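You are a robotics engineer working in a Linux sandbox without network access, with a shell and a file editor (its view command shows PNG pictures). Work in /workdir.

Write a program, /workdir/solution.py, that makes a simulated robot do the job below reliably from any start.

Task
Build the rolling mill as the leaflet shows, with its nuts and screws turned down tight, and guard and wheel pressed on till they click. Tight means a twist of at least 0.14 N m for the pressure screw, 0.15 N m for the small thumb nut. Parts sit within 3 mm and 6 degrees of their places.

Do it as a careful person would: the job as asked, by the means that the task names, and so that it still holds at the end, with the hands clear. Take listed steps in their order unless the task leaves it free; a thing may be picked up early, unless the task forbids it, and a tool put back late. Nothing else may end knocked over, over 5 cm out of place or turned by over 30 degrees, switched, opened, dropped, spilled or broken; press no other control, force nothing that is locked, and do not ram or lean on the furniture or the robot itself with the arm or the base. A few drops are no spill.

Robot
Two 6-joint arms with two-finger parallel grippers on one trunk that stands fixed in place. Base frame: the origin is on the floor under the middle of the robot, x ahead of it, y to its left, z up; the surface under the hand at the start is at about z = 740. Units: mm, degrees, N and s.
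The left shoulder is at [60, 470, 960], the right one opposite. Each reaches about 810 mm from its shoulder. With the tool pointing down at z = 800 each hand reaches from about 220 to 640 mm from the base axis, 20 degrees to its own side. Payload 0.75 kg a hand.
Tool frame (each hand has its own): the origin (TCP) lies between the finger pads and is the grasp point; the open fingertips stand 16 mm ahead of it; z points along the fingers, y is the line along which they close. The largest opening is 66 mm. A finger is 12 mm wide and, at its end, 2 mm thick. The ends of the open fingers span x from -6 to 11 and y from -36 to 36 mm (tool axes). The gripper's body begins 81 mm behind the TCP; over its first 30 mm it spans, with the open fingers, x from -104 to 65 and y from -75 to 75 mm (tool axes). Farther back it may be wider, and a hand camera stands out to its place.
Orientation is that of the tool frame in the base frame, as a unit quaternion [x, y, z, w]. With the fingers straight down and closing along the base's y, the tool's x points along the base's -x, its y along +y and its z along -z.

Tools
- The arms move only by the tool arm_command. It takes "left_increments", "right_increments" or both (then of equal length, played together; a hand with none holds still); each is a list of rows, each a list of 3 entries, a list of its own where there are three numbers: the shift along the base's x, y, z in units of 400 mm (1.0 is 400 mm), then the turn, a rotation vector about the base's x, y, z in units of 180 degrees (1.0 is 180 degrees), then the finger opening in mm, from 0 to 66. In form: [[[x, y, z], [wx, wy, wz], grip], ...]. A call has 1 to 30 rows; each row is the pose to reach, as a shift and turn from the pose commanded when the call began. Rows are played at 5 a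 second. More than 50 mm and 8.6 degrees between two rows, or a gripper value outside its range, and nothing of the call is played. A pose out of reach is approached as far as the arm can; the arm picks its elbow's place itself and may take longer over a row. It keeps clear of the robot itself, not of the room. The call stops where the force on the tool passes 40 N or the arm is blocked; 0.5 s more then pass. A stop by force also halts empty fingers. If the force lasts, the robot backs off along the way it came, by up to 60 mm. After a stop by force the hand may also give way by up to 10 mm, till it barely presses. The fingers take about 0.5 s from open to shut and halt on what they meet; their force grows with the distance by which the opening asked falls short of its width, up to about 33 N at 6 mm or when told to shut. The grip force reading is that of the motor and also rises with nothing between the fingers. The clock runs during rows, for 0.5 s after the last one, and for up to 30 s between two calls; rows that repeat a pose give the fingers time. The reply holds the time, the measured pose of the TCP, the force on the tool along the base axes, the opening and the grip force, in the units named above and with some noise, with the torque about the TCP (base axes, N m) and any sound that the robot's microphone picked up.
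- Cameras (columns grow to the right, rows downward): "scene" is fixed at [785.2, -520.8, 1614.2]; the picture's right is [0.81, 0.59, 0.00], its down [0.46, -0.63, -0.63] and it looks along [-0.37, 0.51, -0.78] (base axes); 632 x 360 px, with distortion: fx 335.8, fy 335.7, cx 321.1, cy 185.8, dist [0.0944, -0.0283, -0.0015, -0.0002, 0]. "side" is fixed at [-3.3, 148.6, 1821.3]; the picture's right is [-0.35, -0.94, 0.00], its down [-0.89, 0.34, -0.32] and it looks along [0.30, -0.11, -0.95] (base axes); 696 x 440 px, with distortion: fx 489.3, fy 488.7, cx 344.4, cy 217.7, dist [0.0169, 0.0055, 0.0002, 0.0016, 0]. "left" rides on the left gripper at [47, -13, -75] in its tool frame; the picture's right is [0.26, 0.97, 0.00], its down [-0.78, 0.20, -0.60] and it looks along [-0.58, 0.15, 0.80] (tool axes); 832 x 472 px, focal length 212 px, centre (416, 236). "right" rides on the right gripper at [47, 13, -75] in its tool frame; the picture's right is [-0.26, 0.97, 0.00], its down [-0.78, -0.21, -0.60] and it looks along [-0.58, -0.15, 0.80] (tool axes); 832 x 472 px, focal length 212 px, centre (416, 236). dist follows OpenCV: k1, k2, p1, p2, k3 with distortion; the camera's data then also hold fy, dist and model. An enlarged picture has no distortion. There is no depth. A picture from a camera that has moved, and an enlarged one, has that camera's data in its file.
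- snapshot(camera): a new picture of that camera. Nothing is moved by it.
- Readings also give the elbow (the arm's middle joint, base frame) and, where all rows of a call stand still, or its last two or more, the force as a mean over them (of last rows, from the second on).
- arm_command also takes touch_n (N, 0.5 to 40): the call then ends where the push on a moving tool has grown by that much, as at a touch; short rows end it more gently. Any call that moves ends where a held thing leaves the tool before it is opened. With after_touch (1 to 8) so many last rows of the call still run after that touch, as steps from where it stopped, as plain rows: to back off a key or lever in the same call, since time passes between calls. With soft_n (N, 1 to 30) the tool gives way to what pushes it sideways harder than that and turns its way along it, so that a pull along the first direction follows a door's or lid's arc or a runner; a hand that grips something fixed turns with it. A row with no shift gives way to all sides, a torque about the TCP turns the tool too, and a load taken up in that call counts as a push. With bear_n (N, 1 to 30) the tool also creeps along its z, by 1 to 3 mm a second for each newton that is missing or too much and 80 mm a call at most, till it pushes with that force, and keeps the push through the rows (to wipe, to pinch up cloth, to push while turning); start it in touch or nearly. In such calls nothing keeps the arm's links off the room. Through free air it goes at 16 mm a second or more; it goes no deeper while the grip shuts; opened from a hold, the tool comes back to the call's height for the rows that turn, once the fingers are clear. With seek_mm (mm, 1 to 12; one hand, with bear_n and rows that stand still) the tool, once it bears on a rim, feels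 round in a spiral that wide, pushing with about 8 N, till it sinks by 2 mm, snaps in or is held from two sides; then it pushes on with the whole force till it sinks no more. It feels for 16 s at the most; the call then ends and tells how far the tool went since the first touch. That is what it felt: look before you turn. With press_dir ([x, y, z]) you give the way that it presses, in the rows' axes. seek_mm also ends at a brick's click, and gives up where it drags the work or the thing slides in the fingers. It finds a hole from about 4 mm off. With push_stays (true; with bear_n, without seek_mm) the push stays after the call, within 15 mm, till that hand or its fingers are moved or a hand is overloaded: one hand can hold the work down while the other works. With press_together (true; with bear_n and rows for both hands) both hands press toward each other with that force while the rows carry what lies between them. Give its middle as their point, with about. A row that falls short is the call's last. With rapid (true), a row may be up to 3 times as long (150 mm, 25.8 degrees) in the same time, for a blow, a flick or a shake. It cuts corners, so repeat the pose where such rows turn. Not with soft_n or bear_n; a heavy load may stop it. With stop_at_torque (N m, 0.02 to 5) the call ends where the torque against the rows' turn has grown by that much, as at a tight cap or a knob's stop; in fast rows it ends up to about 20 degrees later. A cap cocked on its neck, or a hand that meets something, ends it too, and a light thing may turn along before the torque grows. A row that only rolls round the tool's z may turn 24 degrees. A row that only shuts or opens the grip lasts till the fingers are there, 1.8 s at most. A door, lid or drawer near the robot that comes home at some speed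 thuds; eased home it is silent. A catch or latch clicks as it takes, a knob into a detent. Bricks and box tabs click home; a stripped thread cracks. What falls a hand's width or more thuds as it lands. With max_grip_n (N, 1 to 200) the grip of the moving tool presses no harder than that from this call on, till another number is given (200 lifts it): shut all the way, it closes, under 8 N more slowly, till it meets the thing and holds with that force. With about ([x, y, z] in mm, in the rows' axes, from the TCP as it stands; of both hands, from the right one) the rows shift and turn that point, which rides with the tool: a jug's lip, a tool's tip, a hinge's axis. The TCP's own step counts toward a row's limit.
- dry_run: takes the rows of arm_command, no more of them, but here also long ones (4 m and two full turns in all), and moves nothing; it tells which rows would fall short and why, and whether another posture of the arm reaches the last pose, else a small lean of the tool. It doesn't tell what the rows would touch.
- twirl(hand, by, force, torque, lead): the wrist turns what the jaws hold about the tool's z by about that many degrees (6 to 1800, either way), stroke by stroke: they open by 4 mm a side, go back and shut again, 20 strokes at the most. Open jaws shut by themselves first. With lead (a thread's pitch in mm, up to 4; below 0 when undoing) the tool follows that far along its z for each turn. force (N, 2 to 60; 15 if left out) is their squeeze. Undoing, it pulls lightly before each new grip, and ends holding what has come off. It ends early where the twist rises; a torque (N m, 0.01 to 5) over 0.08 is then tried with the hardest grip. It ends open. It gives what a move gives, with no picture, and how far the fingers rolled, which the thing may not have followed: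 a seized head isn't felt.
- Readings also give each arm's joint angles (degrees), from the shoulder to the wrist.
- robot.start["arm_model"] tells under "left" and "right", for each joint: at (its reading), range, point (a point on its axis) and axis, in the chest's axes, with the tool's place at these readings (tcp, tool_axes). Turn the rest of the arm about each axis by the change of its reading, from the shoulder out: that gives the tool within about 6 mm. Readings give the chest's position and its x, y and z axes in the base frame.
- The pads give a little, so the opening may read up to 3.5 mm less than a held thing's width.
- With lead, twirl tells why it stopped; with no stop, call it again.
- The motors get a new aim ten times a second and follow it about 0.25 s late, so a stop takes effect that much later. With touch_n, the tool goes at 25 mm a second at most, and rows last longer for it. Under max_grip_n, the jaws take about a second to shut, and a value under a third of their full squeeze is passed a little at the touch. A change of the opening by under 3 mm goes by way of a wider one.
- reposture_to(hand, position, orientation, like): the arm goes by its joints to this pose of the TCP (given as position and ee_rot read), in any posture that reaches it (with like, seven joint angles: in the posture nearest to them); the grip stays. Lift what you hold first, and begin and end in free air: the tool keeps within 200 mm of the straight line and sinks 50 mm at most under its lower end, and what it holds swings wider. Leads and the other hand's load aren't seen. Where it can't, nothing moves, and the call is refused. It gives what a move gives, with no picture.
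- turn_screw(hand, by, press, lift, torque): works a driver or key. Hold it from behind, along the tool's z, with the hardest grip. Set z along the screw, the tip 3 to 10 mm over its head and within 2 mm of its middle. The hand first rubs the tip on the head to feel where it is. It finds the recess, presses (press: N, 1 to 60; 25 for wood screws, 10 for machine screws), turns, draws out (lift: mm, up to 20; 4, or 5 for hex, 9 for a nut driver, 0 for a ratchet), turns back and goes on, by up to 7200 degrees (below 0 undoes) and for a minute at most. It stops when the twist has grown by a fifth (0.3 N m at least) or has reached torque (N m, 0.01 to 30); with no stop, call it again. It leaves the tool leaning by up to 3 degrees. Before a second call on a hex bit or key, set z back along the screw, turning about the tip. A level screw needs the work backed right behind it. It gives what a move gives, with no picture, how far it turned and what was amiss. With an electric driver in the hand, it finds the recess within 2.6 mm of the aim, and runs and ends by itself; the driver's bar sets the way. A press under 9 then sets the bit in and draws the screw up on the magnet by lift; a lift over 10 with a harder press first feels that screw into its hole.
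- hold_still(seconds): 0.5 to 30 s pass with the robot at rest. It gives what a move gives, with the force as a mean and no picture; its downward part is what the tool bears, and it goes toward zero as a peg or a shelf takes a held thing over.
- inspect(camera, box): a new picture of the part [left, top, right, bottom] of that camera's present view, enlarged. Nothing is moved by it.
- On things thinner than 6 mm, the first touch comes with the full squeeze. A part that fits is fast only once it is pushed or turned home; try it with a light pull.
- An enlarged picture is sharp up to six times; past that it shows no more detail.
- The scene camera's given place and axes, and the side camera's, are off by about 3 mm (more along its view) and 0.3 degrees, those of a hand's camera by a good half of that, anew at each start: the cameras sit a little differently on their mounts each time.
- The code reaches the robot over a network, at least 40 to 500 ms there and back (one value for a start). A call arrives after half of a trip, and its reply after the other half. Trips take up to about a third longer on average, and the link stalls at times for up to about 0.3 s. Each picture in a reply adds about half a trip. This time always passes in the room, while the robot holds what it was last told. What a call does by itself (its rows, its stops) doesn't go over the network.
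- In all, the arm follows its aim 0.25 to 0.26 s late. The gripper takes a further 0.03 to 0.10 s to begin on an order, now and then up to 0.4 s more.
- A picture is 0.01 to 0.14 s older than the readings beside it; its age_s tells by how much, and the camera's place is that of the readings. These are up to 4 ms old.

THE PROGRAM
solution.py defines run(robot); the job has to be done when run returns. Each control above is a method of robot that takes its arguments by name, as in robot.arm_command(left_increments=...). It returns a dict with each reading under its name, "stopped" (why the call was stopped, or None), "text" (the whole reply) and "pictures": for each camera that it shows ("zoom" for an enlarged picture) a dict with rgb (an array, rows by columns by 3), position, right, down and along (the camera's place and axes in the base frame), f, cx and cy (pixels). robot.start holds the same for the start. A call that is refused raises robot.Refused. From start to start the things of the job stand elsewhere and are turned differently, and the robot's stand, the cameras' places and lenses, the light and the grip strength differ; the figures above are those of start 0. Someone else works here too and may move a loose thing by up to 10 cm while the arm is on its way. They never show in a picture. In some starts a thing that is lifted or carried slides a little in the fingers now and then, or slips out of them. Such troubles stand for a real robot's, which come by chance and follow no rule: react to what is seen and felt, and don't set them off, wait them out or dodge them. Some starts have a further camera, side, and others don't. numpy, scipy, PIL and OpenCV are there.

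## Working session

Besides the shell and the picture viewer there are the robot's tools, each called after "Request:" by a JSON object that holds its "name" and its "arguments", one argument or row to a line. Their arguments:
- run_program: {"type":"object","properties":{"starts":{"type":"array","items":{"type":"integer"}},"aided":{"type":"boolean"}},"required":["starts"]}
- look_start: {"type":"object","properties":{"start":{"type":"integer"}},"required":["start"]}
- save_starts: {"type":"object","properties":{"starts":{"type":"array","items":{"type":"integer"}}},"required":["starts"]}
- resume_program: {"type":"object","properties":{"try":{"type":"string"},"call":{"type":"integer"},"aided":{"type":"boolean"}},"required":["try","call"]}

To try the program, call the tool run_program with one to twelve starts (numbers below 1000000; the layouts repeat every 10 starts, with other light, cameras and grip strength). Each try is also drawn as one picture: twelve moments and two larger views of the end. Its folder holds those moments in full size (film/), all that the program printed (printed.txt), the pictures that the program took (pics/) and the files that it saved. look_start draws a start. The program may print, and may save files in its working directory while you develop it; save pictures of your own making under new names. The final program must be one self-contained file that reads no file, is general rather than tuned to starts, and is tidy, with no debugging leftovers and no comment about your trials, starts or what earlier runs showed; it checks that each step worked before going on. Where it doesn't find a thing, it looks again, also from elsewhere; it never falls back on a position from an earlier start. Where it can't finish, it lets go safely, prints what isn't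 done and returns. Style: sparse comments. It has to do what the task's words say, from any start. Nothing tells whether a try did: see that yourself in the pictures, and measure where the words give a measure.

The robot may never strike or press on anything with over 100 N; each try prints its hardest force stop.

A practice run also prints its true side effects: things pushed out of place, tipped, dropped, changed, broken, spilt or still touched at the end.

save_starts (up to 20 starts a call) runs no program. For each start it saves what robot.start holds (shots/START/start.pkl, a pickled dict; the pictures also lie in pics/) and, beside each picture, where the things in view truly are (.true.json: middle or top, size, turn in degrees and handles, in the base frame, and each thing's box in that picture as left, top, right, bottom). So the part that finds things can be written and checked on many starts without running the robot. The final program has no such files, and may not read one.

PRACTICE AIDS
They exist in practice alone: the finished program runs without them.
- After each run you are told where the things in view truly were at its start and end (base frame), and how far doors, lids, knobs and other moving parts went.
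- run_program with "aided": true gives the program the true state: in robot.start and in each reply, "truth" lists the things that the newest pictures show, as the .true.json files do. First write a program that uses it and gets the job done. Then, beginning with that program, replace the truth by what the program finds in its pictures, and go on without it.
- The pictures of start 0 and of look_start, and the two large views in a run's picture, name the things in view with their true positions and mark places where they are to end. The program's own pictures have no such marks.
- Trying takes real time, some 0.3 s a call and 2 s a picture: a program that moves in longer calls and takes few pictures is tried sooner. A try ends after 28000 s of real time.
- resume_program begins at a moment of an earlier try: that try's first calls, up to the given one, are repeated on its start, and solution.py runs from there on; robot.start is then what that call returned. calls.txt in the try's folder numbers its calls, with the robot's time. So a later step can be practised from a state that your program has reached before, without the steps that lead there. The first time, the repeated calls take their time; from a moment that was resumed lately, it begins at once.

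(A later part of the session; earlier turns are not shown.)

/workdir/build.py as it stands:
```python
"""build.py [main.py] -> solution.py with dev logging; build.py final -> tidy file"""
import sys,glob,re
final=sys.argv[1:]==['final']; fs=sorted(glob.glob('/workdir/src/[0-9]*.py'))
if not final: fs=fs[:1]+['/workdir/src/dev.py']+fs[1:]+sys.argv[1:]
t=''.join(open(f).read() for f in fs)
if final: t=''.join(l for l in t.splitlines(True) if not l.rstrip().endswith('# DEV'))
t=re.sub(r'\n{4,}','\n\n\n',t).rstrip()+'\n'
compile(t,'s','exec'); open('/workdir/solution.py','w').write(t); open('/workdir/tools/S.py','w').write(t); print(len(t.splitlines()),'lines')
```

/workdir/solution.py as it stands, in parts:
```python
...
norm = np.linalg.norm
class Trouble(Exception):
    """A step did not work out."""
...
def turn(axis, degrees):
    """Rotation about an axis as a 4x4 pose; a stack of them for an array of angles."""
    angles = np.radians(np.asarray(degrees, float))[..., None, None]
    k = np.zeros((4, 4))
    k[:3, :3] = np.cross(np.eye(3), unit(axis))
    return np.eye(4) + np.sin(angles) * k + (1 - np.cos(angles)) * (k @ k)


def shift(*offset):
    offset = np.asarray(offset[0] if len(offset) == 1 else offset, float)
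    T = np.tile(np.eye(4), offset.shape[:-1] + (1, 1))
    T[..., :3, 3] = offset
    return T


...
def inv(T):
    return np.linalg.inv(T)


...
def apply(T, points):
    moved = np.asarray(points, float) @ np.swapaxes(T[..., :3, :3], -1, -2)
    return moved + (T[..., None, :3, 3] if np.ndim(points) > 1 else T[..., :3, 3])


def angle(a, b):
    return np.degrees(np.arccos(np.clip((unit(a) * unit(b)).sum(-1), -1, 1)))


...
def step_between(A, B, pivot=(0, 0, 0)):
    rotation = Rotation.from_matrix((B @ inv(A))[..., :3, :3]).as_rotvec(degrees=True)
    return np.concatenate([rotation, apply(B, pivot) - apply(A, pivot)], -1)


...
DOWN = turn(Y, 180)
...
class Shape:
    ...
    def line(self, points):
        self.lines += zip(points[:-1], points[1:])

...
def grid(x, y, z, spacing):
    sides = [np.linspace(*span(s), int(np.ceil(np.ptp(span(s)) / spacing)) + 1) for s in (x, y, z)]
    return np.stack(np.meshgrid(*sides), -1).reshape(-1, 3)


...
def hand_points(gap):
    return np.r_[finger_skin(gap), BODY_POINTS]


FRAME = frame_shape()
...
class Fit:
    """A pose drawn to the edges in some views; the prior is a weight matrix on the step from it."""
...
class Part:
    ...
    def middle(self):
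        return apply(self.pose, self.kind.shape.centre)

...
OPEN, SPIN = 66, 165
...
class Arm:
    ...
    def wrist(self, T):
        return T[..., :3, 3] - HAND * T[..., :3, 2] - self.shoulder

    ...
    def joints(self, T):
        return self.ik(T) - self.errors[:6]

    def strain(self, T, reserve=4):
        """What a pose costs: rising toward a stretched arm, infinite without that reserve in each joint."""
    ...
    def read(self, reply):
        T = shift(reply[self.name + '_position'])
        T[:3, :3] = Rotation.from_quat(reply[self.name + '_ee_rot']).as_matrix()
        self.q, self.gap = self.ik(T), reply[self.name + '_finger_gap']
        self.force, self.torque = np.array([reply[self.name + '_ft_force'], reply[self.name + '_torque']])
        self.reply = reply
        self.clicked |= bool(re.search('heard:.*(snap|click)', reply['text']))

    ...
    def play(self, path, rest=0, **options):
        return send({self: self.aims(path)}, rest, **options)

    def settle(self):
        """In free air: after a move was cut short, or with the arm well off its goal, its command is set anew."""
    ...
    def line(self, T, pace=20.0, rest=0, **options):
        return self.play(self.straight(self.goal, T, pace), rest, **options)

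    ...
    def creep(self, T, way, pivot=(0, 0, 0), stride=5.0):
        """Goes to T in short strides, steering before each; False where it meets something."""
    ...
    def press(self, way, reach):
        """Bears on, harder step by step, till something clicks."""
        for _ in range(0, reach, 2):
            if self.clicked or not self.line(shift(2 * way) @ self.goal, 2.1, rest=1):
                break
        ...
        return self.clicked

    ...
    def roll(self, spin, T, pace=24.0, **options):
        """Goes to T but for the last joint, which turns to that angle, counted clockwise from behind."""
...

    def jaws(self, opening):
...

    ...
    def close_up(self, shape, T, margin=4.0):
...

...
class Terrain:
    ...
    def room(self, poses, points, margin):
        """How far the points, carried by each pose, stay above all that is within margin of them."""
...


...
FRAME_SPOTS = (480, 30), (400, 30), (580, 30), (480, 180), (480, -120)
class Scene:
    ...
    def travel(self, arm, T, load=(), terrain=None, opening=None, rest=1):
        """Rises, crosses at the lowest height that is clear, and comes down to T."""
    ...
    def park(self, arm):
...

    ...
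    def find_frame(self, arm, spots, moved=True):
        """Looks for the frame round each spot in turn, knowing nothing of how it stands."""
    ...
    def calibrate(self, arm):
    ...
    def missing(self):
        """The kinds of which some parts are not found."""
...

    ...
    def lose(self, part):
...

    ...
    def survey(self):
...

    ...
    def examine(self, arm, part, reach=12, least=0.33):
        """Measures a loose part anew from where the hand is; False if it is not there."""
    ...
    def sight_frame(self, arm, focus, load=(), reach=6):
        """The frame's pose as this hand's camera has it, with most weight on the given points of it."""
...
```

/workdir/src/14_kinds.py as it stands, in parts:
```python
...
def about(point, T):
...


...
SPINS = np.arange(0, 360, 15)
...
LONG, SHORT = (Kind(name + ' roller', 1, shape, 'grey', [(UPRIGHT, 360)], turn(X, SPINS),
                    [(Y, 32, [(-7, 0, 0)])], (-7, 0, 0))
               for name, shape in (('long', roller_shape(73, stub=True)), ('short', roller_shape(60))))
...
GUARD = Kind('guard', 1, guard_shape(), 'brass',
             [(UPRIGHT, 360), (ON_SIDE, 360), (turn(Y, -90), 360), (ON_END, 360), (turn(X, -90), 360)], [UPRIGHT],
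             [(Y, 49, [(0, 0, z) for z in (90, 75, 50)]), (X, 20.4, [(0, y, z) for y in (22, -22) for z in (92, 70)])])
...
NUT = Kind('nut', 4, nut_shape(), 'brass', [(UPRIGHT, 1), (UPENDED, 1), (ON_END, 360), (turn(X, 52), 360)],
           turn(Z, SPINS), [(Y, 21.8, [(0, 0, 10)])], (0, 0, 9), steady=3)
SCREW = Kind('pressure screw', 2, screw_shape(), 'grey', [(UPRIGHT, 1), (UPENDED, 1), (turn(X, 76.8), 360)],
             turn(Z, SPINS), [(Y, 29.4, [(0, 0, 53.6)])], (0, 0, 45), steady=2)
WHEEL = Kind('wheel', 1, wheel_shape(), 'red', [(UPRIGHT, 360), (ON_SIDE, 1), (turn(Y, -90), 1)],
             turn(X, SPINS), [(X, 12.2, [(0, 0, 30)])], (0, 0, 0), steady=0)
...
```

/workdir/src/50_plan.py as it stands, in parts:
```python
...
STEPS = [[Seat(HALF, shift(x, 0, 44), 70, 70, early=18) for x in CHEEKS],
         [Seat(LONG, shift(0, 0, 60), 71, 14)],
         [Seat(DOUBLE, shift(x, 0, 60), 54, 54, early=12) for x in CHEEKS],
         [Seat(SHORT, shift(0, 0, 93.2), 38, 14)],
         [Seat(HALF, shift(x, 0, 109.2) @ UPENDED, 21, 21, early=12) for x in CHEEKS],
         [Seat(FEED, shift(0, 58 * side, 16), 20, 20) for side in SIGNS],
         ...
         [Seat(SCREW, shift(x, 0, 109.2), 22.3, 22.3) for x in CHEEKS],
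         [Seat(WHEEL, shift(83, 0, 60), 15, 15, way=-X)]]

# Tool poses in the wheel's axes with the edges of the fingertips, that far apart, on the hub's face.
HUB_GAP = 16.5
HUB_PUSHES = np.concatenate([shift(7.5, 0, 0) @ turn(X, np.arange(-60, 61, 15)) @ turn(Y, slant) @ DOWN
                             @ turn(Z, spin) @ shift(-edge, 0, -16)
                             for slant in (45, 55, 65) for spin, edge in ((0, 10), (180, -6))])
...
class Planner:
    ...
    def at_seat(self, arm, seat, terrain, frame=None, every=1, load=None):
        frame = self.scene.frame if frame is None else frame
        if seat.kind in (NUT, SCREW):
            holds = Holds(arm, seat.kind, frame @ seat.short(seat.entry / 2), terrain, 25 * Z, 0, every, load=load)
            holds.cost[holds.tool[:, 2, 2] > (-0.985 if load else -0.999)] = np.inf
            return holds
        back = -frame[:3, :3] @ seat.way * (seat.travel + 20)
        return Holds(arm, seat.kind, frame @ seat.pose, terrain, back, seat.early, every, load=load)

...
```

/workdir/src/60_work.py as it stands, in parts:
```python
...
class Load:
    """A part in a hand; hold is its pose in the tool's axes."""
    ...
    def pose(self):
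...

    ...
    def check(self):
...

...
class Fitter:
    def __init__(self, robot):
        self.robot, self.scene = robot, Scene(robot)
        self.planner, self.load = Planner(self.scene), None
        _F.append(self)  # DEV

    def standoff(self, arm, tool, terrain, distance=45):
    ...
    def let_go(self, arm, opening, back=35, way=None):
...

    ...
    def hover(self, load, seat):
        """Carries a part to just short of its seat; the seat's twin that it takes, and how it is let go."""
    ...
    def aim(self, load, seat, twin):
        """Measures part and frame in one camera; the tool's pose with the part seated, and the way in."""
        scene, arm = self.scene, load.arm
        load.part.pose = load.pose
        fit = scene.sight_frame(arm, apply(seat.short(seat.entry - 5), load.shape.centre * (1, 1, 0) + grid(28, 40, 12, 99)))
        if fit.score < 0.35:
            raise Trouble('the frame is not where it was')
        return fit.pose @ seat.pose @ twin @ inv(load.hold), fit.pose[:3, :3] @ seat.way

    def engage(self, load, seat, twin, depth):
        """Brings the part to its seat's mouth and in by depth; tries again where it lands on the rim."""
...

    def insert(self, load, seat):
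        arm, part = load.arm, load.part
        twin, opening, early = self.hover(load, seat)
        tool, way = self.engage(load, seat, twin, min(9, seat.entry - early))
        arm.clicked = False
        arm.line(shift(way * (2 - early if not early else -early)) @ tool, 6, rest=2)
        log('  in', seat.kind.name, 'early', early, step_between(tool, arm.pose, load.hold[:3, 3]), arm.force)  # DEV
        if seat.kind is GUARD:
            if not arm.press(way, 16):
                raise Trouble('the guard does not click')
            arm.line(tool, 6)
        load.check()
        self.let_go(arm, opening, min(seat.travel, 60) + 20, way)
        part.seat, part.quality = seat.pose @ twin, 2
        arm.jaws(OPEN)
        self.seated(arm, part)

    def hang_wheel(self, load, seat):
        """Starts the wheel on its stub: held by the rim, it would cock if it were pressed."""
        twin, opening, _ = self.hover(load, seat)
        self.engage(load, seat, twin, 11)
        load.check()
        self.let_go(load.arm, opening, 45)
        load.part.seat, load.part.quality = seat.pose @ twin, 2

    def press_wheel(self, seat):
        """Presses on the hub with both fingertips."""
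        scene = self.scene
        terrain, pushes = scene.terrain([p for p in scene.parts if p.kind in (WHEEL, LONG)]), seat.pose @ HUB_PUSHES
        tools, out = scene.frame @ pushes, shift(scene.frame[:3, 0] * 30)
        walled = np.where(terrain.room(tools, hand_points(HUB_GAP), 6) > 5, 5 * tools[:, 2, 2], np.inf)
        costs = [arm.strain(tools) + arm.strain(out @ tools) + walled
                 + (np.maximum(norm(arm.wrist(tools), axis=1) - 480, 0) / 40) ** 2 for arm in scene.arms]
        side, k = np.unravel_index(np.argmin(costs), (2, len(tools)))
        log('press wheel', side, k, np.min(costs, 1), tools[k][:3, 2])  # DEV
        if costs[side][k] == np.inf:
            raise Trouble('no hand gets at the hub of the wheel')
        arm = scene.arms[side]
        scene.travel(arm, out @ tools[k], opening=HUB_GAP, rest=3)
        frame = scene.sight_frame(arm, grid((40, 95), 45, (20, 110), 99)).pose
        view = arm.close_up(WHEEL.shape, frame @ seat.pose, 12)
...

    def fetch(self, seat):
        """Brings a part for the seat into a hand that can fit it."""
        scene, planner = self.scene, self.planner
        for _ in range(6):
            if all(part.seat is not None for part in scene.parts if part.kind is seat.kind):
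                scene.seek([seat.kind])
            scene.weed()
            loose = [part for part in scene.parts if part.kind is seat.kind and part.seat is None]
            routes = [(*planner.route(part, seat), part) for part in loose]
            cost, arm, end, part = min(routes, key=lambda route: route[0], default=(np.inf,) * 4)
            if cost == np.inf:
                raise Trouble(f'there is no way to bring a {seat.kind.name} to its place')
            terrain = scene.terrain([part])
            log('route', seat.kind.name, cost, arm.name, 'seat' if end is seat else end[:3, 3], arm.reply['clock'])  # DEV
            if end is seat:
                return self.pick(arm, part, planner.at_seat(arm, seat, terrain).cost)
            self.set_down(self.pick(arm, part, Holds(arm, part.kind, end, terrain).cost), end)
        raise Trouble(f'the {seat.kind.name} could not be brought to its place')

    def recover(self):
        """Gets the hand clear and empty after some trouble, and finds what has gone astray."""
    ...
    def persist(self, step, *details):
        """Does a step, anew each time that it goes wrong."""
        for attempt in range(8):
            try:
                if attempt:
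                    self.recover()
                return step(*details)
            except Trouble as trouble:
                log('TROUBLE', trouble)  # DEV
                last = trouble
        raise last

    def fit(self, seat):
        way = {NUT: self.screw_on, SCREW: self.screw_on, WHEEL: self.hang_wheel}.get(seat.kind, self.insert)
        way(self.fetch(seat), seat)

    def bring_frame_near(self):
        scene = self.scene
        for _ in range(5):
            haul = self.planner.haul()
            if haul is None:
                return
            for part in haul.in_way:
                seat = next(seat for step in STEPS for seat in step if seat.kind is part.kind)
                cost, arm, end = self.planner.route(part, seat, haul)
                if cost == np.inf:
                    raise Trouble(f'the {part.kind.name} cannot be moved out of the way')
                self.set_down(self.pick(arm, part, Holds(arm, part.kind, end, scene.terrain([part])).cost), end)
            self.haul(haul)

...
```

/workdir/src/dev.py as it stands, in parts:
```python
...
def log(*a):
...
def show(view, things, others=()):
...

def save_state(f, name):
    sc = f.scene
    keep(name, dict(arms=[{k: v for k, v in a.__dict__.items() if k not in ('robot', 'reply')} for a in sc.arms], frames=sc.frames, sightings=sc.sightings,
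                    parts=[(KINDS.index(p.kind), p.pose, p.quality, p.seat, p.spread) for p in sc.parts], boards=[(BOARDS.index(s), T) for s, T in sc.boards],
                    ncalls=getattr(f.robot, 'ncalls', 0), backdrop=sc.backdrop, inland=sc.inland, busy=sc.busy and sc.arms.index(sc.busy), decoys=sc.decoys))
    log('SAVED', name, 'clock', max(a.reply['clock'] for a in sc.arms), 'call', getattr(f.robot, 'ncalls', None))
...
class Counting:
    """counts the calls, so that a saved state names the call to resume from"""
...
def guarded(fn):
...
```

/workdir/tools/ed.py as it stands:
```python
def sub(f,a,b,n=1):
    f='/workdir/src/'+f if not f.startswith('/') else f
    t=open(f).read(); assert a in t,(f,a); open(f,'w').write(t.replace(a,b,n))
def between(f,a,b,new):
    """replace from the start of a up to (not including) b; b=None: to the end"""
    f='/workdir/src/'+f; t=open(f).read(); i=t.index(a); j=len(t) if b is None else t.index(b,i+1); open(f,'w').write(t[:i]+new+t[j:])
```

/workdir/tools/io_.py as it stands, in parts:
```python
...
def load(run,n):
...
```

```bash
cd /workdir && cat > /tmp/e.py <<'EOF'
import sys; sys.path.insert(0,'/workdir/tools')
from ed import *
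between('60_work.py','    def insert(','    def fetch(','''    def insert(self, load, seat):
        """Puts a part into its seat, or onto its thread, and lets go of it."""
        arm, part, kind = load.arm, load.part, seat.kind
        twin, opening, early = self.hover(load, seat)
        arm.clicked = False
        tool, way = self.engage(load, seat, twin, 5 if kind in THREADED else min(9, seat.entry - early))
        if kind in THREADED:
            stroke = np.linspace(0, SPIN - arm.sign * arm.want[5], 16)[1:]
            axis = (tool @ load.hold)[:3, 3]
            arm.play(arm.joints(shift(np.outer(stroke / 360, way)) @ about(axis, turn(way, stroke)) @ arm.goal), rest=1)
        else:
            arm.line(shift(way * (-early or 2)) @ tool, 6, rest=2)
        if kind in (GUARD, WHEEL):
            arm.press(way, 16 if kind is GUARD else 4)
            arm.line(tool, 6)
        short = step_between(load.pose, tool @ load.hold)[3:] @ way
        log('  in', kind.name, 'early', early, 'short', short, step_between(tool, arm.pose, load.hold[:3, 3]), arm.force, arm.clicked)  # DEV
        load.check()
        if short > (seat.entry - 1.5 if kind in THREADED else early + 7) or kind is GUARD and not arm.clicked:
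            arm.line(shift(-way * (seat.entry + 10)) @ tool, 6)
            raise Trouble(f'the {kind.name} does not go home')
        self.let_go(arm, opening, 45 if kind is WHEEL else min(seat.travel, 60) + 20, None if kind is WHEEL else way)
        part.seat, part.quality, self.fitted[seat] = seat.pose @ twin, 2, part
        arm.jaws(OPEN)
        self.clicked = arm.clicked
        if kind not in (*THREADED, WHEEL):
            self.check_home(arm, seat)

    def gauge(self, arm, seat):
        """The frame's pose in this hand's camera, and how far the part of a seat stands proud of it."""
        scene, part, shape = self.scene, self.fitted[seat], seat.kind.shape
        frame = scene.sight_frame(arm, apply(part.seat, shape.centre + grid(30, 40, 20, 99))).pose
        others = [(FRAME, frame)] + [(p.kind.shape, frame @ p.seat) for p in self.fitted.values() if p is not part]
        view = arm.close_up(shape, frame @ shift(-6 * seat.way) @ part.seat, 14)
        loose = abs(seat.way) + X * (seat.kind in (LONG, SHORT))
        axes = np.kron(np.eye(2), frame[:3, :3])
        prior = axes @ np.diag(np.r_[0.3, 0.3, 0.3, 3000 * (1 - loose)]) @ axes.T
        fits = [Fit(shape, frame @ shift(-rise * seat.way) @ part.seat, [view], 3.5, others, prior)
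                for rise in np.arange(0, min(seat.entry, 20) + 5, 4)]
        fit = max(fits, key=lambda fit: fit.score)
        step = step_between(part.seat, inv(frame) @ fit.pose, shape.centre)
        show(view, [(shape, fit.pose)], others)  # DEV
        log('gauge', seat.kind.name, np.array([f.score for f in fits]), fit.seen, step, 'ray', angle(fit.pose[:3, 3] - view.pose[:3, 3], -Z))  # DEV
        part.pose = fit.pose
        if fit.score < 0.4 * seat.kind.clearest:
            self.unseat(arm, seat)
        return frame, -step[3:] @ seat.way

    def check_home(self, arm, seat):
        if self.gauge(arm, seat)[1] > 4.5:
            self.unseat(arm, seat)

    def unseat(self, arm, seat):
        """A part that has not stayed in its seat counts as loose again."""
        log('UNSEAT', seat.kind.name); return  # DEV
        part = self.fitted.pop(seat)
        part.seat, part.quality = None, 0.6
        if not self.scene.examine(arm, part, least=0.45):
            self.scene.lose(part)
        raise Trouble(f'the {seat.kind.name} is not in its place')

    def wind_down(self, seat):
        """Turns a nut or screw on its thread with the wrist, grip after grip, till it is tight."""
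        scene, part, (_, width, (knob,)) = self.scene, self.fitted[seat], seat.kind.pinches[0]
        grip, opening = shift(knob) @ DOWN @ shift(0, 0, -10), width + 11
        above = shift(0, 0, seat.entry + 30)
        tools = above @ scene.frame @ seat.pose @ grip @ turn(Z, SPINS)
        arm = min(scene.arms, key=lambda arm: arm.strain(tools, 0).min() + (arm is not scene.busy))
        grip = grip @ turn(Z, SPINS[abs(arm.joints(tools)[:, 5] - arm.want[5]).argmin()])
        scene.travel(arm, above @ scene.frame @ seat.pose @ grip, opening=opening + 10, rest=3)
        frame, height = self.gauge(arm, seat)
        tool, snug, arm.grip = frame @ seat.pose @ grip, False, opening
        def say(what): log('  ', what, arm.reply['clock'], 'q7', arm.q[5], 'gap', arm.gap, 'F', arm.force, 'T', arm.torque[2], 'off', step_between(tool, arm.pose)[3:], 'lag', (arm.want - arm.q)[5])  # DEV
        arm.creep(shift(0, 0, height) @ tool, -Z, (0, 0, 10), 9)
        for _ in range(int(height) + 7):
            arm.roll(-SPIN, shift(0, 0, height) @ tool)
            arm.jaws(0)
            if not Load(arm, part, None, width).held:
                break
            if snug and self.tighten(arm):
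                self.let_go(arm, opening, 40)
                arm.jaws(OPEN)
                if self.gauge(arm, seat)[1] > 4.5:
                    raise Trouble(f'the {seat.kind.name} has jammed on its way down')
                return
            height = max(height - 1.1, 0)
            snug = not arm.roll(SPIN, shift(0, 0, height) @ tool, stop_at_torque=0.1)
            say(f'stroke {height:.1f}')  # DEV
            arm.jaws(opening)
            arm.settle()
        self.let_go(arm, opening, 40)
        raise Trouble(f'the {seat.kind.name} does not get tight')

    def tighten(self, arm):
        """Turns on slowly, for a quarter turn at most; True once the twist is well over that asked for."""
        twists, T = [], arm.goal
        for spin in np.arange(7, 92, 7) - SPIN:
            arm.roll(spin, T, 3, rest=2)
            twists.append(-arm.torque @ T[:3, 2])
            if len(twists) > 1 and min(twists[-2:]) > 0.2 and max(twists) > 0.24:
                break
        log('   twists', np.array(twists))  # DEV
        return max(twists) > 0.22

    def press_wheel(self, seat):
        """Presses on the hub with both fingertips."""
        scene = self.scene
        terrain, pushes = scene.terrain([p for p in scene.parts if p.kind in (WHEEL, LONG)]), seat.pose @ HUB_PUSHES
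        tools, out = scene.frame @ pushes, shift(scene.frame[:3, 0] * 30)
        steep = np.where(terrain.room(tools, hand_points(HUB_GAP), 6) > 5, 5 * tools[:, 2, 2], np.inf)
        costs = [arm.strain(tools) + arm.strain(out @ tools) + steep
                 + (np.maximum(norm(arm.wrist(tools), axis=1) - 480, 0) / 40) ** 2 for arm in scene.arms]
        side, k = np.unravel_index(np.argmin(costs), (2, len(tools)))
        log('press wheel', side, k, np.min(costs, 1), tools[k][:3, 2])  # DEV
        if costs[side][k] == np.inf:
            raise Trouble('no hand gets at the hub of the wheel')
        arm = scene.arms[side]
        scene.travel(arm, out @ tools[k], opening=HUB_GAP, rest=3)
        frame = scene.sight_frame(arm, grid((40, 95), 45, (20, 110), 99)).pose
        tool, way, arm.clicked = frame @ pushes[k], frame[:3, :3] @ seat.way, False
        arm.creep(shift(-way * 10) @ tool, way, (0, 0, 16))
        arm.line(tool, 3, rest=1)
        arm.press(way, 20)
        log('  pressed', step_between(tool, arm.pose), arm.force, arm.clicked)  # DEV
        arm.line(out @ tool, 8, rest=2)
        self.check_home(arm, seat)
        if not arm.clicked:
            raise Trouble('the wheel does not click')

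''')
between('60_work.py','    def fit(self, seat):','    def bring_frame_near','''    def fit(self, seat):
        if seat not in self.fitted:
            self.insert(self.fetch(seat), seat)
        if seat.kind in THREADED:
            self.wind_down(seat)
        elif seat.kind is WHEEL and not self.clicked:
            self.press_wheel(seat)

''')
sub('60_work.py','''        self.planner, self.load = Planner(self.scene), None
''','''        self.planner, self.load = Planner(self.scene), None
        self.fitted, self.clicked = {}, False
''')
sub('14_kinds.py','KINDS = ','THREADED = NUT, SCREW\nKINDS = ')
sub('50_plan.py','if seat.kind in (NUT, SCREW):','if seat.kind in THREADED:')
sub('dev.py',"decoys=sc.decoys))","decoys=sc.decoys,\n                    fitted=[(SEATS.index(s), sc.parts.index(p)) for s, p in f.fitted.items()]))")
sub('dev.py',"    return f\n","    f.fitted = {SEATS[i]: sc.parts[j] for i, j in s.get('fitted', [])}\n    return f\n")
sub('50_plan.py','''way=-X)]]
''','''way=-X)]]
SEATS = sum(STEPS, [])
''')
EOF
python3 /tmp/e.py; cat > mains/m6.py <<'EOF'


def run(robot):
    f=Fitter(Counting(robot)); sc=f.scene
    def go():
        for arm in sc.arms: sc.park(arm)
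        spots=list(FRAME_SPOTS)
        for arm in sc.arms:
            sc.find_frame(arm,spots,moved=not sc.frames); sc.calibrate(arm); spots=[sc.frame[:2,3]]+spots
        sc.survey(); log('missing',[k.name for k in sc.missing()],[(p.kind.name[:5],p.middle.round().tolist(),round(float(p.quality),2)) for p in sc.parts])
        save_state(f,'surveyed')
        f.persist(f.bring_frame_near); save_state(f,'hauled')
        for i,seat in enumerate(SEATS):
            try: f.persist(f.fit,seat); log('DONE',i,seat.kind.name,max(a.reply['clock'] for a in sc.arms))
            except Trouble as t:
                log('FAILED',i,seat.kind.name,t); print('FAILED',i,t); f.recover()
        sc.park(sc.busy)
    guarded(go)
EOF
python3 - <<'EOF'
import sys; sys.path.insert(0,'/workdir/tools')
from ed import *
sub('60_work.py','for attempt in range(8):','for attempt in range(5):')
EOF
python3 build.py mains/m6.py; cat > tools/lint.py <<'EOF'
"""undefined names and attributes, roughly"""
import ast,builtins,sys,re
src=open('/workdir/solution.py').read(); t=ast.parse(src)
stored={n.id for n in ast.walk(t) if isinstance(n,ast.Name) and not isinstance(n.ctx,ast.Load)}|{n.arg for n in ast.walk(t) if isinstance(n,ast.arg)}|{n.name for n in ast.walk(t) if isinstance(n,(ast.FunctionDef,ast.ClassDef,ast.ExceptHandler))}|{(a.asname or a.name) for n in ast.walk(t) if isinstance(n,(ast.Import,ast.ImportFrom)) for a in n.names}
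top={n.id for s in t.body if not isinstance(s,(ast.FunctionDef,ast.ClassDef)) for n in ast.walk(s) if isinstance(n,ast.Name) and not isinstance(n.ctx,ast.Load)}|{s.name for s in t.body if isinstance(s,(ast.FunctionDef,ast.ClassDef))}|{(a.asname or a.name) for n in t.body if isinstance(n,(ast.Import,ast.ImportFrom)) for a in n.names}
def names(fn): return {n.id for n in ast.walk(fn) if isinstance(n,ast.Name) and not isinstance(n.ctx,ast.Load)}|{n.arg for n in ast.walk(fn) if isinstance(n,ast.arg)}|{n.name for n in ast.walk(fn) if isinstance(n,(ast.FunctionDef,ast.ExceptHandler))}|{(a.asname or a.name) for n in ast.walk(fn) if isinstance(n,(ast.Import,ast.ImportFrom)) for a in n.names}
fns=[f for s in t.body for f in ([s] if isinstance(s,ast.FunctionDef) else s.body if isinstance(s,ast.ClassDef) else []) if isinstance(f,ast.FunctionDef)]
for fn in fns:
    ok=names(fn)|top|set(dir(builtins))
    for n in ast.walk(fn):
        if isinstance(n,ast.Name) and n.id not in ok: print('undefined',n.id,'in',fn.name)
    used={n.id for n in ast.walk(fn) if isinstance(n,ast.Name) and isinstance(n.ctx,ast.Load)}
    if '-u' in sys.argv:
        for n in names(fn)-used-{'_','self',fn.name}: print('unused',n,'in',fn.name)
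attrs={n.attr for n in ast.walk(t) if isinstance(n,ast.Attribute) and not isinstance(n.ctx,ast.Load)}|{f.name for f in fns}
for n in ast.walk(t):
    if isinstance(n,ast.Attribute) and isinstance(n.value,ast.Name) and n.value.id in ('self','arm','scene','sc','f','part','load','seat','kind','view','fit','holds','planner','terrain') and n.attr not in attrs|{'info'}: print('attribute?',n.value.id,n.attr,n.lineno)
if '-u' in sys.argv:
    for name in top|{f.name for f in fns}|attrs:
        if len(re.findall(r'\b'+name+r'\b',src))<2 and name[:2]!='__': print('never used',name)
EOF
python3 tools/lint.py
```

```text
2228 lines
```

```bash
cd /workdir && cat > /tmp/e.py <<'EOF'
import sys; sys.path.insert(0,'/workdir/tools')
from ed import *
sub('60_work.py','''        above = shift(0, 0, seat.entry + 30)
        tools = above @ scene.frame @ seat.pose @ grip @ turn(Z, SPINS)
''','''        above = scene.frame @ seat.short(seat.entry + 20)
        tools = above @ grip @ turn(Z, SPINS)
''')
sub('60_work.py','scene.travel(arm, above @ scene.frame @ seat.pose @ grip,','scene.travel(arm, above @ grip,')
sub('60_work.py','''        self.let_go(arm, opening, 45 if kind is WHEEL else min(seat.travel, 60) + 20, None if kind is WHEEL else way)
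''','''        self.let_go(arm, opening, 25 if kind in THREADED else np.clip(seat.travel + 20, 45, 80), None if kind is WHEEL else way)
''')
sub('60_work.py','''        if kind not in (*THREADED, WHEEL):
''','''        if kind not in (*THREADED, WHEEL, GUARD):
''')
sub('60_work.py','''        self.check_home(arm, seat)
        if not arm.clicked:
''','''        if not arm.clicked:
            self.gauge(arm, seat)
''')
sub('60_work.py','self.let_go(arm, opening, 40)\n                arm.jaws(OPEN)','self.let_go(arm, opening, 35)\n                arm.jaws(OPEN)')
EOF
python3 /tmp/e.py; python3 build.py mains/m6.py; python3 tools/lint.py
```

```text
2228 lines
```

Request:
{"name": "run_program", "arguments": {
  "starts": [30,31,33,39]
}}

```text
start 30: the program ran to its end; ended at 2827 s after 1528 calls; force stops 3, the hardest at 40 N; side effects: none; picture: runs/036_start30/film.png
truly, at the start (base frame, mm): mill frame middle [461.0, 80.0, 810.0], turned 145.0 degrees; long roller middle [509.0, 310.0, 773.0], turned 0.0 degrees; short roller middle [572.0, 324.0, 773.0], turned 0.0 degrees; half bearing middle [308.0, 93.0, 748.0], turned 89.0 degrees; double bearing middle [305.0, 309.0, 756.0], turned 80.0 degrees; half bearing middle [443.0, 380.0, 757.0], turned -90.0 degrees; feed table middle [491.0, -158.0, 782.0], turned -84.0 degrees; cheek yoke middle [440.0, -267.0, 766.0], turned -90.0 degrees; half bearing middle [329.0, 247.0, 753.0], turned 180.0 degrees; double bearing middle [334.0, 489.0, 756.0], turned -56.0 degrees; half bearing middle [371.0, 380.0, 757.0], turned -90.0 degrees; feed table middle [438.0, -407.0, 773.0], turned 33.0 degrees; cheek yoke middle [440.0, -319.0, 766.0], turned -90.0 degrees; pressure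 screw middle [313.0, -259.0, 770.0], turned 175.0 degrees; small thumb nut middle [382.0, -188.0, 756.0], turned 75.0 degrees; small thumb nut middle [364.0, -448.0, 747.0], turned 85.0 degrees
truly, at the end (base frame, mm): mill frame middle [354.0, 14.0, 810.0], turned 101.0 degrees; long roller middle [350.0, 31.0, 799.0], turned -169.0 degrees; short roller middle [353.0, 18.0, 832.0], turned -168.0 degrees; half bearing middle [342.0, 71.0, 792.0], turned -79.0 degrees; double bearing middle [342.0, 70.0, 816.0], turned 101.0 degrees; half bearing middle [342.0, 70.0, 841.0], turned -78.0 degrees; feed table middle [294.0, 15.0, 789.0], turned -79.0 degrees; cheek yoke middle [343.0, 71.0, 863.0], turned -78.0 degrees; half bearing middle [360.0, -19.0, 792.0], turned 101.0 degrees; double bearing middle [360.0, -19.0, 816.0], turned 101.0 degrees; half bearing middle [360.0, -19.0, 841.0], turned 101.0 degrees; feed table middle [399.0, -487.0, 755.0], turned 33.0 degrees; cheek yoke middle [360.0, -18.0, 863.0], turned -79.0 degrees; pressure screw middle [360.0, -18.0, 880.0], turned 8.0 degrees; small thumb nut middle [327.0, -26.0, 875.0], turned 16.0 degrees; small thumb nut middle [394.0, -12.0, 875.0], turned 71.0 degrees
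FAILED 9 there is no way to bring a feed table to its place
FAILED 14 there is no way to bring a nut to its place
FAILED 19 the wheel does not click

start 31: the program ran to its end; ended at 2877 s after 1854 calls; force stops 2, the hardest at 40 N; side effects: none; picture: runs/036_start31/film.png
truly, at the start (base frame, mm): mill frame middle [490.0, 60.0, 810.0], turned -90.0 degrees; long roller middle [516.0, 329.0, 773.0], turned -3.0 degrees; short roller middle [580.0, 339.0, 773.0], turned -3.0 degrees; half bearing middle [436.0, 303.0, 757.0], turned 80.0 degrees; double bearing middle [370.0, 219.0, 762.0], turned 151.0 degrees; half bearing middle [454.0, 403.0, 757.0], turned -93.0 degrees; feed table middle [354.0, -11.0, 773.0], turned 26.0 degrees; cheek yoke middle [424.0, -146.0, 758.0], turned -120.0 degrees; half bearing middle [546.0, 177.0, 748.0], turned 7.0 degrees; double bearing middle [470.0, 480.0, 752.0], turned -93.0 degrees; half bearing middle [382.0, 407.0, 757.0], turned -93.0 degrees; feed table middle [317.0, -389.0, 773.0], turned -164.0 degrees; cheek yoke middle [604.0, -397.0, 749.0], turned 75.0 degrees; pressure screw middle [598.0, -1.0, 770.0], turned -94.0 degrees; small thumb nut middle [454.0, -417.0, 747.0], turned -103.0 degrees; small thumb nut middle [629.0, -219.0, 751.0], turned -79.0 degrees
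truly, at the end (base frame, mm): mill frame middle [362.0, 29.0, 810.0], turned -105.0 degrees; long roller middle [358.0, 12.0, 799.0], turned -15.0 degrees; short roller middle [361.0, 23.0, 832.0], turned -15.0 degrees; half bearing middle [371.0, 62.0, 792.0], turned 75.0 degrees; double bearing middle [348.0, -27.0, 816.0], turned -105.0 degrees; half bearing middle [371.0, 62.0, 841.0], turned 75.0 degrees; feed table middle [415.0, 3.0, 789.0], turned -105.0 degrees; cheek yoke middle [499.0, -530.0, 749.0], turned -90.0 degrees; half bearing middle [348.0, -26.0, 792.0], turned 75.0 degrees; double bearing middle [371.0, 62.0, 816.0], turned -105.0 degrees; half bearing middle [348.0, -27.0, 841.0], turned 75.0 degrees; feed table middle [303.0, 33.0, 789.0], turned -105.0 degrees; cheek yoke middle [347.0, -26.0, 863.0], turned 74.0 degrees; pressure screw middle [449.0, -26.0, 770.0], turned 154.0 degrees; small thumb nut middle [315.0, -18.0, 875.0], turned 12.0 degrees; small thumb nut middle [629.0, -219.0, 751.0], turned -78.0 degrees
FAILED 10 the guard does not go in
FAILED 12 the right arm met something on its way
FAILED 15 there is no way to bring a nut to its place
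FAILED 16 there is no way to bring a nut to its place
FAILED 18 the pressure screw does not get tight
FAILED 19 the wheel does not click

start 33: the program ran to its end; ended at 851 s after 508 calls; force stops 4, the hardest at 40 N; side effects: lower roller is still touched; picture: runs/036_start33/film.png
truly, at the start (base frame, mm): mill frame middle [592.0, -21.0, 810.0], turned 90.0 degrees; long roller middle [559.0, 260.0, 773.0], turned 0.0 degrees; short roller middle [622.0, 274.0, 773.0], turned 0.0 degrees; half bearing middle [445.0, 124.0, 748.0], turned -179.0 degrees; double bearing middle [651.0, 162.0, 765.0], turned -168.0 degrees; half bearing middle [493.0, 330.0, 757.0], turned -90.0 degrees; feed table middle [412.0, -12.0, 773.0], turned 62.0 degrees; cheek yoke middle [632.0, -444.0, 749.0], turned 70.0 degrees; half bearing middle [396.0, 246.0, 757.0], turned 87.0 degrees; double bearing middle [348.0, 138.0, 756.0], turned 22.0 degrees; half bearing middle [421.0, 330.0, 757.0], turned -90.0 degrees; feed table middle [547.0, -246.0, 782.0], turned -21.0 degrees; cheek yoke middle [458.0, -383.0, 762.0], turned -24.0 degrees; pressure screw middle [397.0, 75.0, 770.0], turned 87.0 degrees; small thumb nut middle [389.0, -83.0, 747.0], turned -175.0 degrees; small thumb nut middle [465.0, -130.0, 749.0], turned -153.0 degrees
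truly, at the end (base frame, mm): mill frame middle [388.0, 9.0, 810.0], turned 95.0 degrees; long roller middle [377.0, 29.0, 815.0], turned 170.0 degrees; short roller middle [621.0, 274.0, 773.0], turned 0.0 degrees; half bearing middle [383.0, 66.0, 792.0], turned -85.0 degrees; double bearing middle [650.0, 162.0, 765.0], turned -168.0 degrees; half bearing middle [492.0, 330.0, 757.0], turned -90.0 degrees; feed table middle [492.0, 536.0, 773.0], turned 60.0 degrees; cheek yoke middle [632.0, -444.0, 749.0], turned 70.0 degrees; half bearing middle [390.0, -25.0, 801.0], turned -85.0 degrees; double bearing middle [402.0, 416.0, 756.0], turned 60.0 degrees; half bearing middle [420.0, 331.0, 757.0], turned -90.0 degrees; feed table middle [411.0, -497.0, 773.0], turned -90.0 degrees; cheek yoke middle [457.0, -383.0, 762.0], turned -24.0 degrees; pressure screw middle [494.0, 416.0, 770.0], turned 133.0 degrees; small thumb nut middle [354.0, 125.0, 747.0], turned 106.0 degrees; small thumb nut middle [464.0, -130.0, 749.0], turned -153.0 degrees
FAILED 2 there is no place to put the long roller down
~~~~~~~~^^^^^^
  File "solution.py", line 2144, in put_aside
    raise Trouble(f'there is no place to put the {load.kind.name} down')
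<run_path>.Trouble: there is no place to put the long roller down

start 39: the program ran to its end; ended at 3147 s after 1919 calls; force stops 5, the hardest at 40 N; side effects: none; picture: runs/036_start39/film.png
truly, at the start (base frame, mm): mill frame middle [554.0, 105.0, 810.0], turned 138.0 degrees; long roller middle [559.0, 360.0, 773.0], turned 0.0 degrees; short roller middle [622.0, 374.0, 773.0], turned 0.0 degrees; half bearing middle [388.0, 155.0, 748.0], turned -132.0 degrees; double bearing middle [395.0, 484.0, 762.0], turned 179.0 degrees; half bearing middle [493.0, 430.0, 757.0], turned -90.0 degrees; feed table middle [369.0, -84.0, 773.0], turned -178.0 degrees; cheek yoke middle [675.0, -327.0, 749.0], turned -74.0 degrees; half bearing middle [365.0, 279.0, 748.0], turned 146.0 degrees; double bearing middle [633.0, 507.0, 752.0], turned -91.0 degrees; half bearing middle [421.0, 430.0, 757.0], turned -90.0 degrees; feed table middle [738.0, -173.0, 773.0], turned 139.0 degrees; cheek yoke middle [480.0, -316.0, 755.0], turned 167.0 degrees; pressure screw middle [591.0, -61.0, 779.0], turned 165.0 degrees; small thumb nut middle [401.0, -355.0, 747.0], turned 176.0 degrees; small thumb nut middle [528.0, -371.0, 747.0], turned -25.0 degrees
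truly, at the end (base frame, mm): mill frame middle [430.0, 121.0, 810.0], turned 126.0 degrees; long roller middle [419.0, 135.0, 799.0], turned -144.0 degrees; short roller middle [427.0, 125.0, 832.0], turned -144.0 degrees; half bearing middle [396.0, 167.0, 792.0], turned 126.0 degrees; double bearing middle [396.0, 167.0, 816.0], turned -54.0 degrees; half bearing middle [450.0, 93.0, 792.0], turned -54.0 degrees; feed table middle [376.0, 97.0, 789.0], turned 126.0 degrees; cheek yoke middle [675.0, -327.0, 749.0], turned -74.0 degrees; half bearing middle [396.0, 167.0, 847.0], turned 126.0 degrees; double bearing middle [450.0, 93.0, 816.0], turned -54.0 degrees; half bearing middle [450.0, 93.0, 841.0], turned -54.0 degrees; feed table middle [738.0, -173.0, 773.0], turned 139.0 degrees; cheek yoke middle [500.0, -529.0, 786.0], turned 149.0 degrees; pressure screw middle [553.0, 105.0, 751.0], turned -147.0 degrees; small thumb nut middle [424.0, 187.0, 875.0], turned 126.0 degrees; small thumb nut middle [369.0, 147.0, 875.0], turned 98.0 degrees
FAILED 9 there is no way to bring a feed table to its place
FAILED 10 the guard does not go in
FAILED 11 the right arm met something on its way
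FAILED 12 the right arm met something on its way
FAILED 17 the pressure screw does not get tight
FAILED 18 the pressure screw does not get tight
```

```bash
cd /workdir; cat > tools/T <<'EOF'
#!/bin/bash
# T RUN START : troubles only, with line numbers
grep -n "^TROUBLE\|^STOP\|^FAILED\|^UNSEAT\|^DONE\|^EXC\|^SHORT\|^lost\|^haul\|^SOUND" /workdir/runs/$(printf %03d $1)_start$2/log.txt | sed 's/; the commanded pose is now the measured one//; s/stopped in //; s/(\(left\|right\) hand)//; s/np.float64//g; s/array//g' | grep -v "torque grew" | awk -F'[: ]' '{ if ($2=="DONE") printf "<%s:%s@%d> ",$1,$3,$NF; else print substr($0,1,'${W:-130}') }'; echo
EOF
chmod +x tools/T; tools/T 36 30; tools/T 36 33
```

```text
306:haul 43.74 stay [177.89] (([25.01]), ([352., 26.]), 100, ['half bearing', 'nut'], [[[0.0, 0.6, -0.8], [45.5, -31.0, 62.0]], [[
391:haul 33.91 stay [50.15] (([25.42]), ([352., 26.]), 101, ['yoke'], [[[0.0, 0.6, -0.8], [45.5, -31.0, 62.0]], [[0.0, -0.6, -0.8]
395:lost yoke [297.33 10.98 789.13]
396:TROUBLE the yoke is not where it was
409:haul 26.91 stay [50.15] (([25.42]), ([352., 26.]), 101, [], [[[0.0, 0.6, -0.8], [45.5, -31.0, 62.0]], [[0.0, -0.6, -0.8], [-45
414:TROUBLE the hand met something by the frame
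415:haul 26.91 stay [50.15] (([25.42]), ([352., 26.]), 101, [], [[[0.0, 0.6, -0.8], [45.5, -31.0, 62.0]], [[0.0, -0.6, -0.8], [-45
435:haul 22.29 stay [27.29] None
<462:0@807> <491:1@859> <534:2@932> <561:3@978> <589:4@1029> <626:5@1093> <651:6@1136> 680:UNSEAT half bearing
<681:7@1184> <720:8@1249> 730:TROUBLE the hand met something by the feed table
735:lost feed table [ 448.22 -402.03 774.57]
736:TROUBLE the feed table is not where it was
743:TROUBLE there is no way to bring a feed table to its place
744:TROUBLE there is no way to bring a feed table to its place
745:TROUBLE there is no way to bring a feed table to its place
746:FAILED 9 feed table there is no way to bring a feed table to its place
803:SOUND 1408.30 heard: snap
806:SOUND 1411.10 heard: pop
<807:10@1415> <845:11@1469> <870:12@1510> <941:13@1752> 942:TROUBLE there is no way to bring a nut to its place
943:TROUBLE there is no way to bring a nut to its place
944:TROUBLE there is no way to bring a nut to its place
945:TROUBLE there is no way to bring a nut to its place
946:TROUBLE there is no way to bring a nut to its place
947:FAILED 14 nut there is no way to bring a nut to its place
995:SOUND 1865.00 heard: snap
1008:TROUBLE the nut does not get tight
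<1029:15@1995> <1108:16@2203> <1173:17@2411> <1236:18@2591> 1283:TROUBLE the wheel does not click
1301:STOP left 2714.80 row 2 : the force on the tool passed its limit at 40 N (the readings are from after the stop) [-0.4 1.5 0.9
1308:TROUBLE the wheel does not click
1326:STOP left 2747.70 row 2 : the force on the tool passed its limit at 40 N (the readings are from after the stop) [ 1.5 -0.4 -1
1333:TROUBLE the wheel does not click
1351:STOP left 2779.90 row 2 : the force on the tool passed its limit at 40 N (the readings are from after the stop) [0.3 0.9 0.6]
1358:TROUBLE the wheel does not click
1384:TROUBLE the wheel does not click
1385:FAILED 19 wheel the wheel does not click

101:haul 70.64 stay [693.01] (([35.35]), ([391., 0.]), 90, ['feed table', 'pressure screw', 'double bearing', 'nut'], [[[-0.8, 0.0
205:STOP left 352.90 row 5 : the force on the tool passed its limit at 40 N (the readings are from after the stop) [-15.6 6.5 -1.2
206:STOP right 352.90 row 5 : the force on the tool passed its limit at 40 N (the readings are from after the stop) [-16.8 -6. 1.8
210:haul 55.85 stay [638.84] (([35.29]), ([391., 0.]), 90, ['feed table', 'yoke'], [[[-0.8, 0.0, -0.6], [45.5, 31.0, 62.0]], [[0.9
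235:lost yoke [ 321.88 -105.56 791.75]
236:TROUBLE the yoke is not where it was
237:haul 41.85 stay [638.84] (([35.29]), ([391., 0.]), 90, [], [[[-0.8, 0.0, -0.6], [45.5, 31.0, 62.0]], [[0.9, 0.0, -0.5], [-45.5
265:haul 36.55 stay [43.21] (([35.12]), ([391., 0.]), 91, [], [[[-0.8, 0.0, -0.6], [45.5, -31.0, 62.0]], [[0.0, -0.6, -0.8], [-45.
285:haul 32.52 stay [37.52] None
330:UNSEAT half bearing
<331:0@602> 379:UNSEAT half bearing
<380:1@707> 385:lost long roller [565.89 257.81 764.77]
386:TROUBLE the long roller is not where it was
406:STOP left 747.60 row 5 : the held thing left the tool [-5.1 3.4 -0.7]
407:TROUBLE the long roller is not in the fingers
408:lost long roller [563.23 258.77 814.59]
482:TROUBLE the frame is not where it was
483:STOP left 844.10 row 5 : the force on the tool passed its limit at 40 N (the readings are from after the stop) [ 0.4 0.1 -3.9]
485:TROUBLE there is no place to put the long roller down
486:STOP left 846.80 row 3 : the force on the tool passed its limit at 40 N (the readings are from after the stop) [-17.6 27.8 -0.
488:TROUBLE there is no place to put the long roller down
489:FAILED 2 long roller there is no place to put the long roller down
490:STOP left 849.40 row 3 : the force on the tool passed its limit at 40 N (the readings are from after the stop) [-17. 26.8 -1.1
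492:EXC File "solution.py", line 2136, in recover | self.put_aside(load) | File "solution.py", line 2144, in put_aside | raise Tro
```

```bash
cd /workdir && cat > tools/P <<'EOF'
#!/bin/bash
# P RUN START from to : lines of a log
sed -n "$3,$4p" /workdir/runs/$(printf %03d $1)_start$2/log.txt | grep -v "^ *rec\|^note${G:+\\|$G}" | sed 's/np.float64//g; s/array//g; s/  */ /g; s/\[ /[/g; s/ \]/]/g' | awk '/^ *\[o/ {printf "%s",$0; next} {print substr($0,1,'${W:-150}')}'
EOF
chmod +x tools/P; G="creep" tools/P 36 30 360 435
```

```text
 held nut 0.73 0.74 [0.32 -0.9 -0.09 2.81 1.12 1.48] 21.20
 [o005]set down nut [0.63 -0.04 0. -0.38 1.62 0.84] [-8. -22.1 7.1]
 examine nut 0.83 [0.83 0.99 0. 1.] [0.1 -0.41 -0.45 1.05 0.74 0.78]
 [o006] frame 0.76 0.65 [-0.13 0.01 -0.12 0.3 -0.5 0.78]
 [o007] [o008] gap 16.00 [0.6 -2.1 6.3]
 frame 0.81 0.67 [0.01 0.03 0.05 -0.19 0.02 -0.06]
 [o009] [o010] gap 16.00 [5.9 -1.3 6.1]
 haul (([-0.1 , -0.86, 0.77, 5.61, 2.18, 0.31]), ([-9.1, 6.5, 0.2]), 16.0) (([0.64, -0.83, 0.07, 5.65, 1.54, 1.84]), ([22.3, 24.5, -12.7]), 16.0)
 haul (([-0.03, -0.73, 0.83, 4.91, 2.88, 0.01]), ([-10.7, 6. , -0.3]), 16.0) (([0.4 , -0.68, 0.42, 5.57, 2.12, 2.18]), ([19.6, 20.4, -15.3]), 16.0)
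 haul (([0.12, -0.82, 1.04, 5.59, 3.73, 0.12]), ([-11.5, 9. , 0.]), 16.0) (([0.53, -1.03, 0.85, 6.27, 2.35, 2.52]), ([18.7, 21.3, -13.8]), 16.0)
 haul (([0.09, -0.69, 1.06, 6.67, 4.31, -0.17]), ([-11.2, 11.1, 1.6]), 16.0) (([0.17, -1.14, 0.88, 7.49, 2.87, 2.82]), ([17.1, 21.2, -12.3]), 16.0)
 haul (([0.18, -0.47, 1.18, 7.42, 4.83, -0.16]), ([-16.3, 13.1, 1.8]), 16.0) (([0.25, -1.35, 1.06, 7.64, 2.69, 3.35]), ([17.6, 23.4, -17.8]), 16.0)
 haul (([0.14, -0.81, 1.61, 8.2 , 5.38, -0.11]), ([-13.3, 16.1, 4.4]), 16.0) (([0.05, -1.34, 1.31, 8.97, 2.68, 3.7]), ([13.2, 11.7, -12.7]), 16.0)
 refind 0.81 0.72 [0.13 0.14 0.02 0.73 3.15 0.04] [360.59 31.66] 101.44
haul 33.91 stay [50.15] (([25.42]), ([352., 26.]), 101, ['yoke'], [[[0.0, 0.6, -0.8], [45.5, -31.0, 62.0]], [[0.0, -0.6, -0.8], [-45.5, 31.0, 62.0]]])
 examine yoke 0.04 [0.23 0.03 0.01 0.99] [1.54 0.47 -6.04 -0.98 1.43 0.11]
 [o011]lost yoke [297.33 10.98 789.13]
TROUBLE the yoke is not where it was
 spot grey [324.92 -181.18 750.] ('pressure screw', (0.7400982477137442), ([302.72, -150.87, 768.02]))
 spot grey [263.25 -123.6 750.] None
 spot dark [263.25 -123.6 750.] None
 spot copper [275.3 -143.7 750.] None
 spot copper [272.95 36.12 750.] None
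 spot copper [445.78 -205.63 750.] None
haul 26.91 stay [50.15] (([25.42]), ([352., 26.]), 101, [], [[[0.0, 0.6, -0.8], [45.5, -31.0, 62.0]], [[0.0, -0.6, -0.8], [-45.5, 31.0, 62.0]]])
 frame 0.78 0.67 [0.05 0.08 0. -0.14 -0.04 0.13]
 [o012] [o013]TROUBLE the hand met something by the frame
haul 26.91 stay [50.15] (([25.42]), ([352., 26.]), 101, [], [[[0.0, 0.6, -0.8], [45.5, -31.0, 62.0]], [[0.0, -0.6, -0.8], [-45.5, 31.0, 62.0]]])
 frame 0.78 0.67 [0.06 0.1 0.02 -0.15 -0.17 0.13]
 [o014] [o015] gap 16.00 [16. -13.1 -2.3]
 frame 0.80 0.66 [-0.12 -0.13 0.11 1.65 -1.9 0.29]
 [o016] [o017] gap 16.00 [-5.7 -13.8 4.2]
 haul (([-0.09, -1.02, 0.68, 5.57, 1.94, 2.13]), ([16. , -15.4, -11.2]), 16.0) (([0.08, -0.37, 0.44, 5.18, 2.08, 0.54]), ([16.2, 25.7, -16.7]), 16.0)
 refind 0.80 0.71 [-0.09 -0.1 -0.29 -0.02 0.69 -0.15] [357.57 26.12] 101.73
haul 22.29 stay [27.29] None
```

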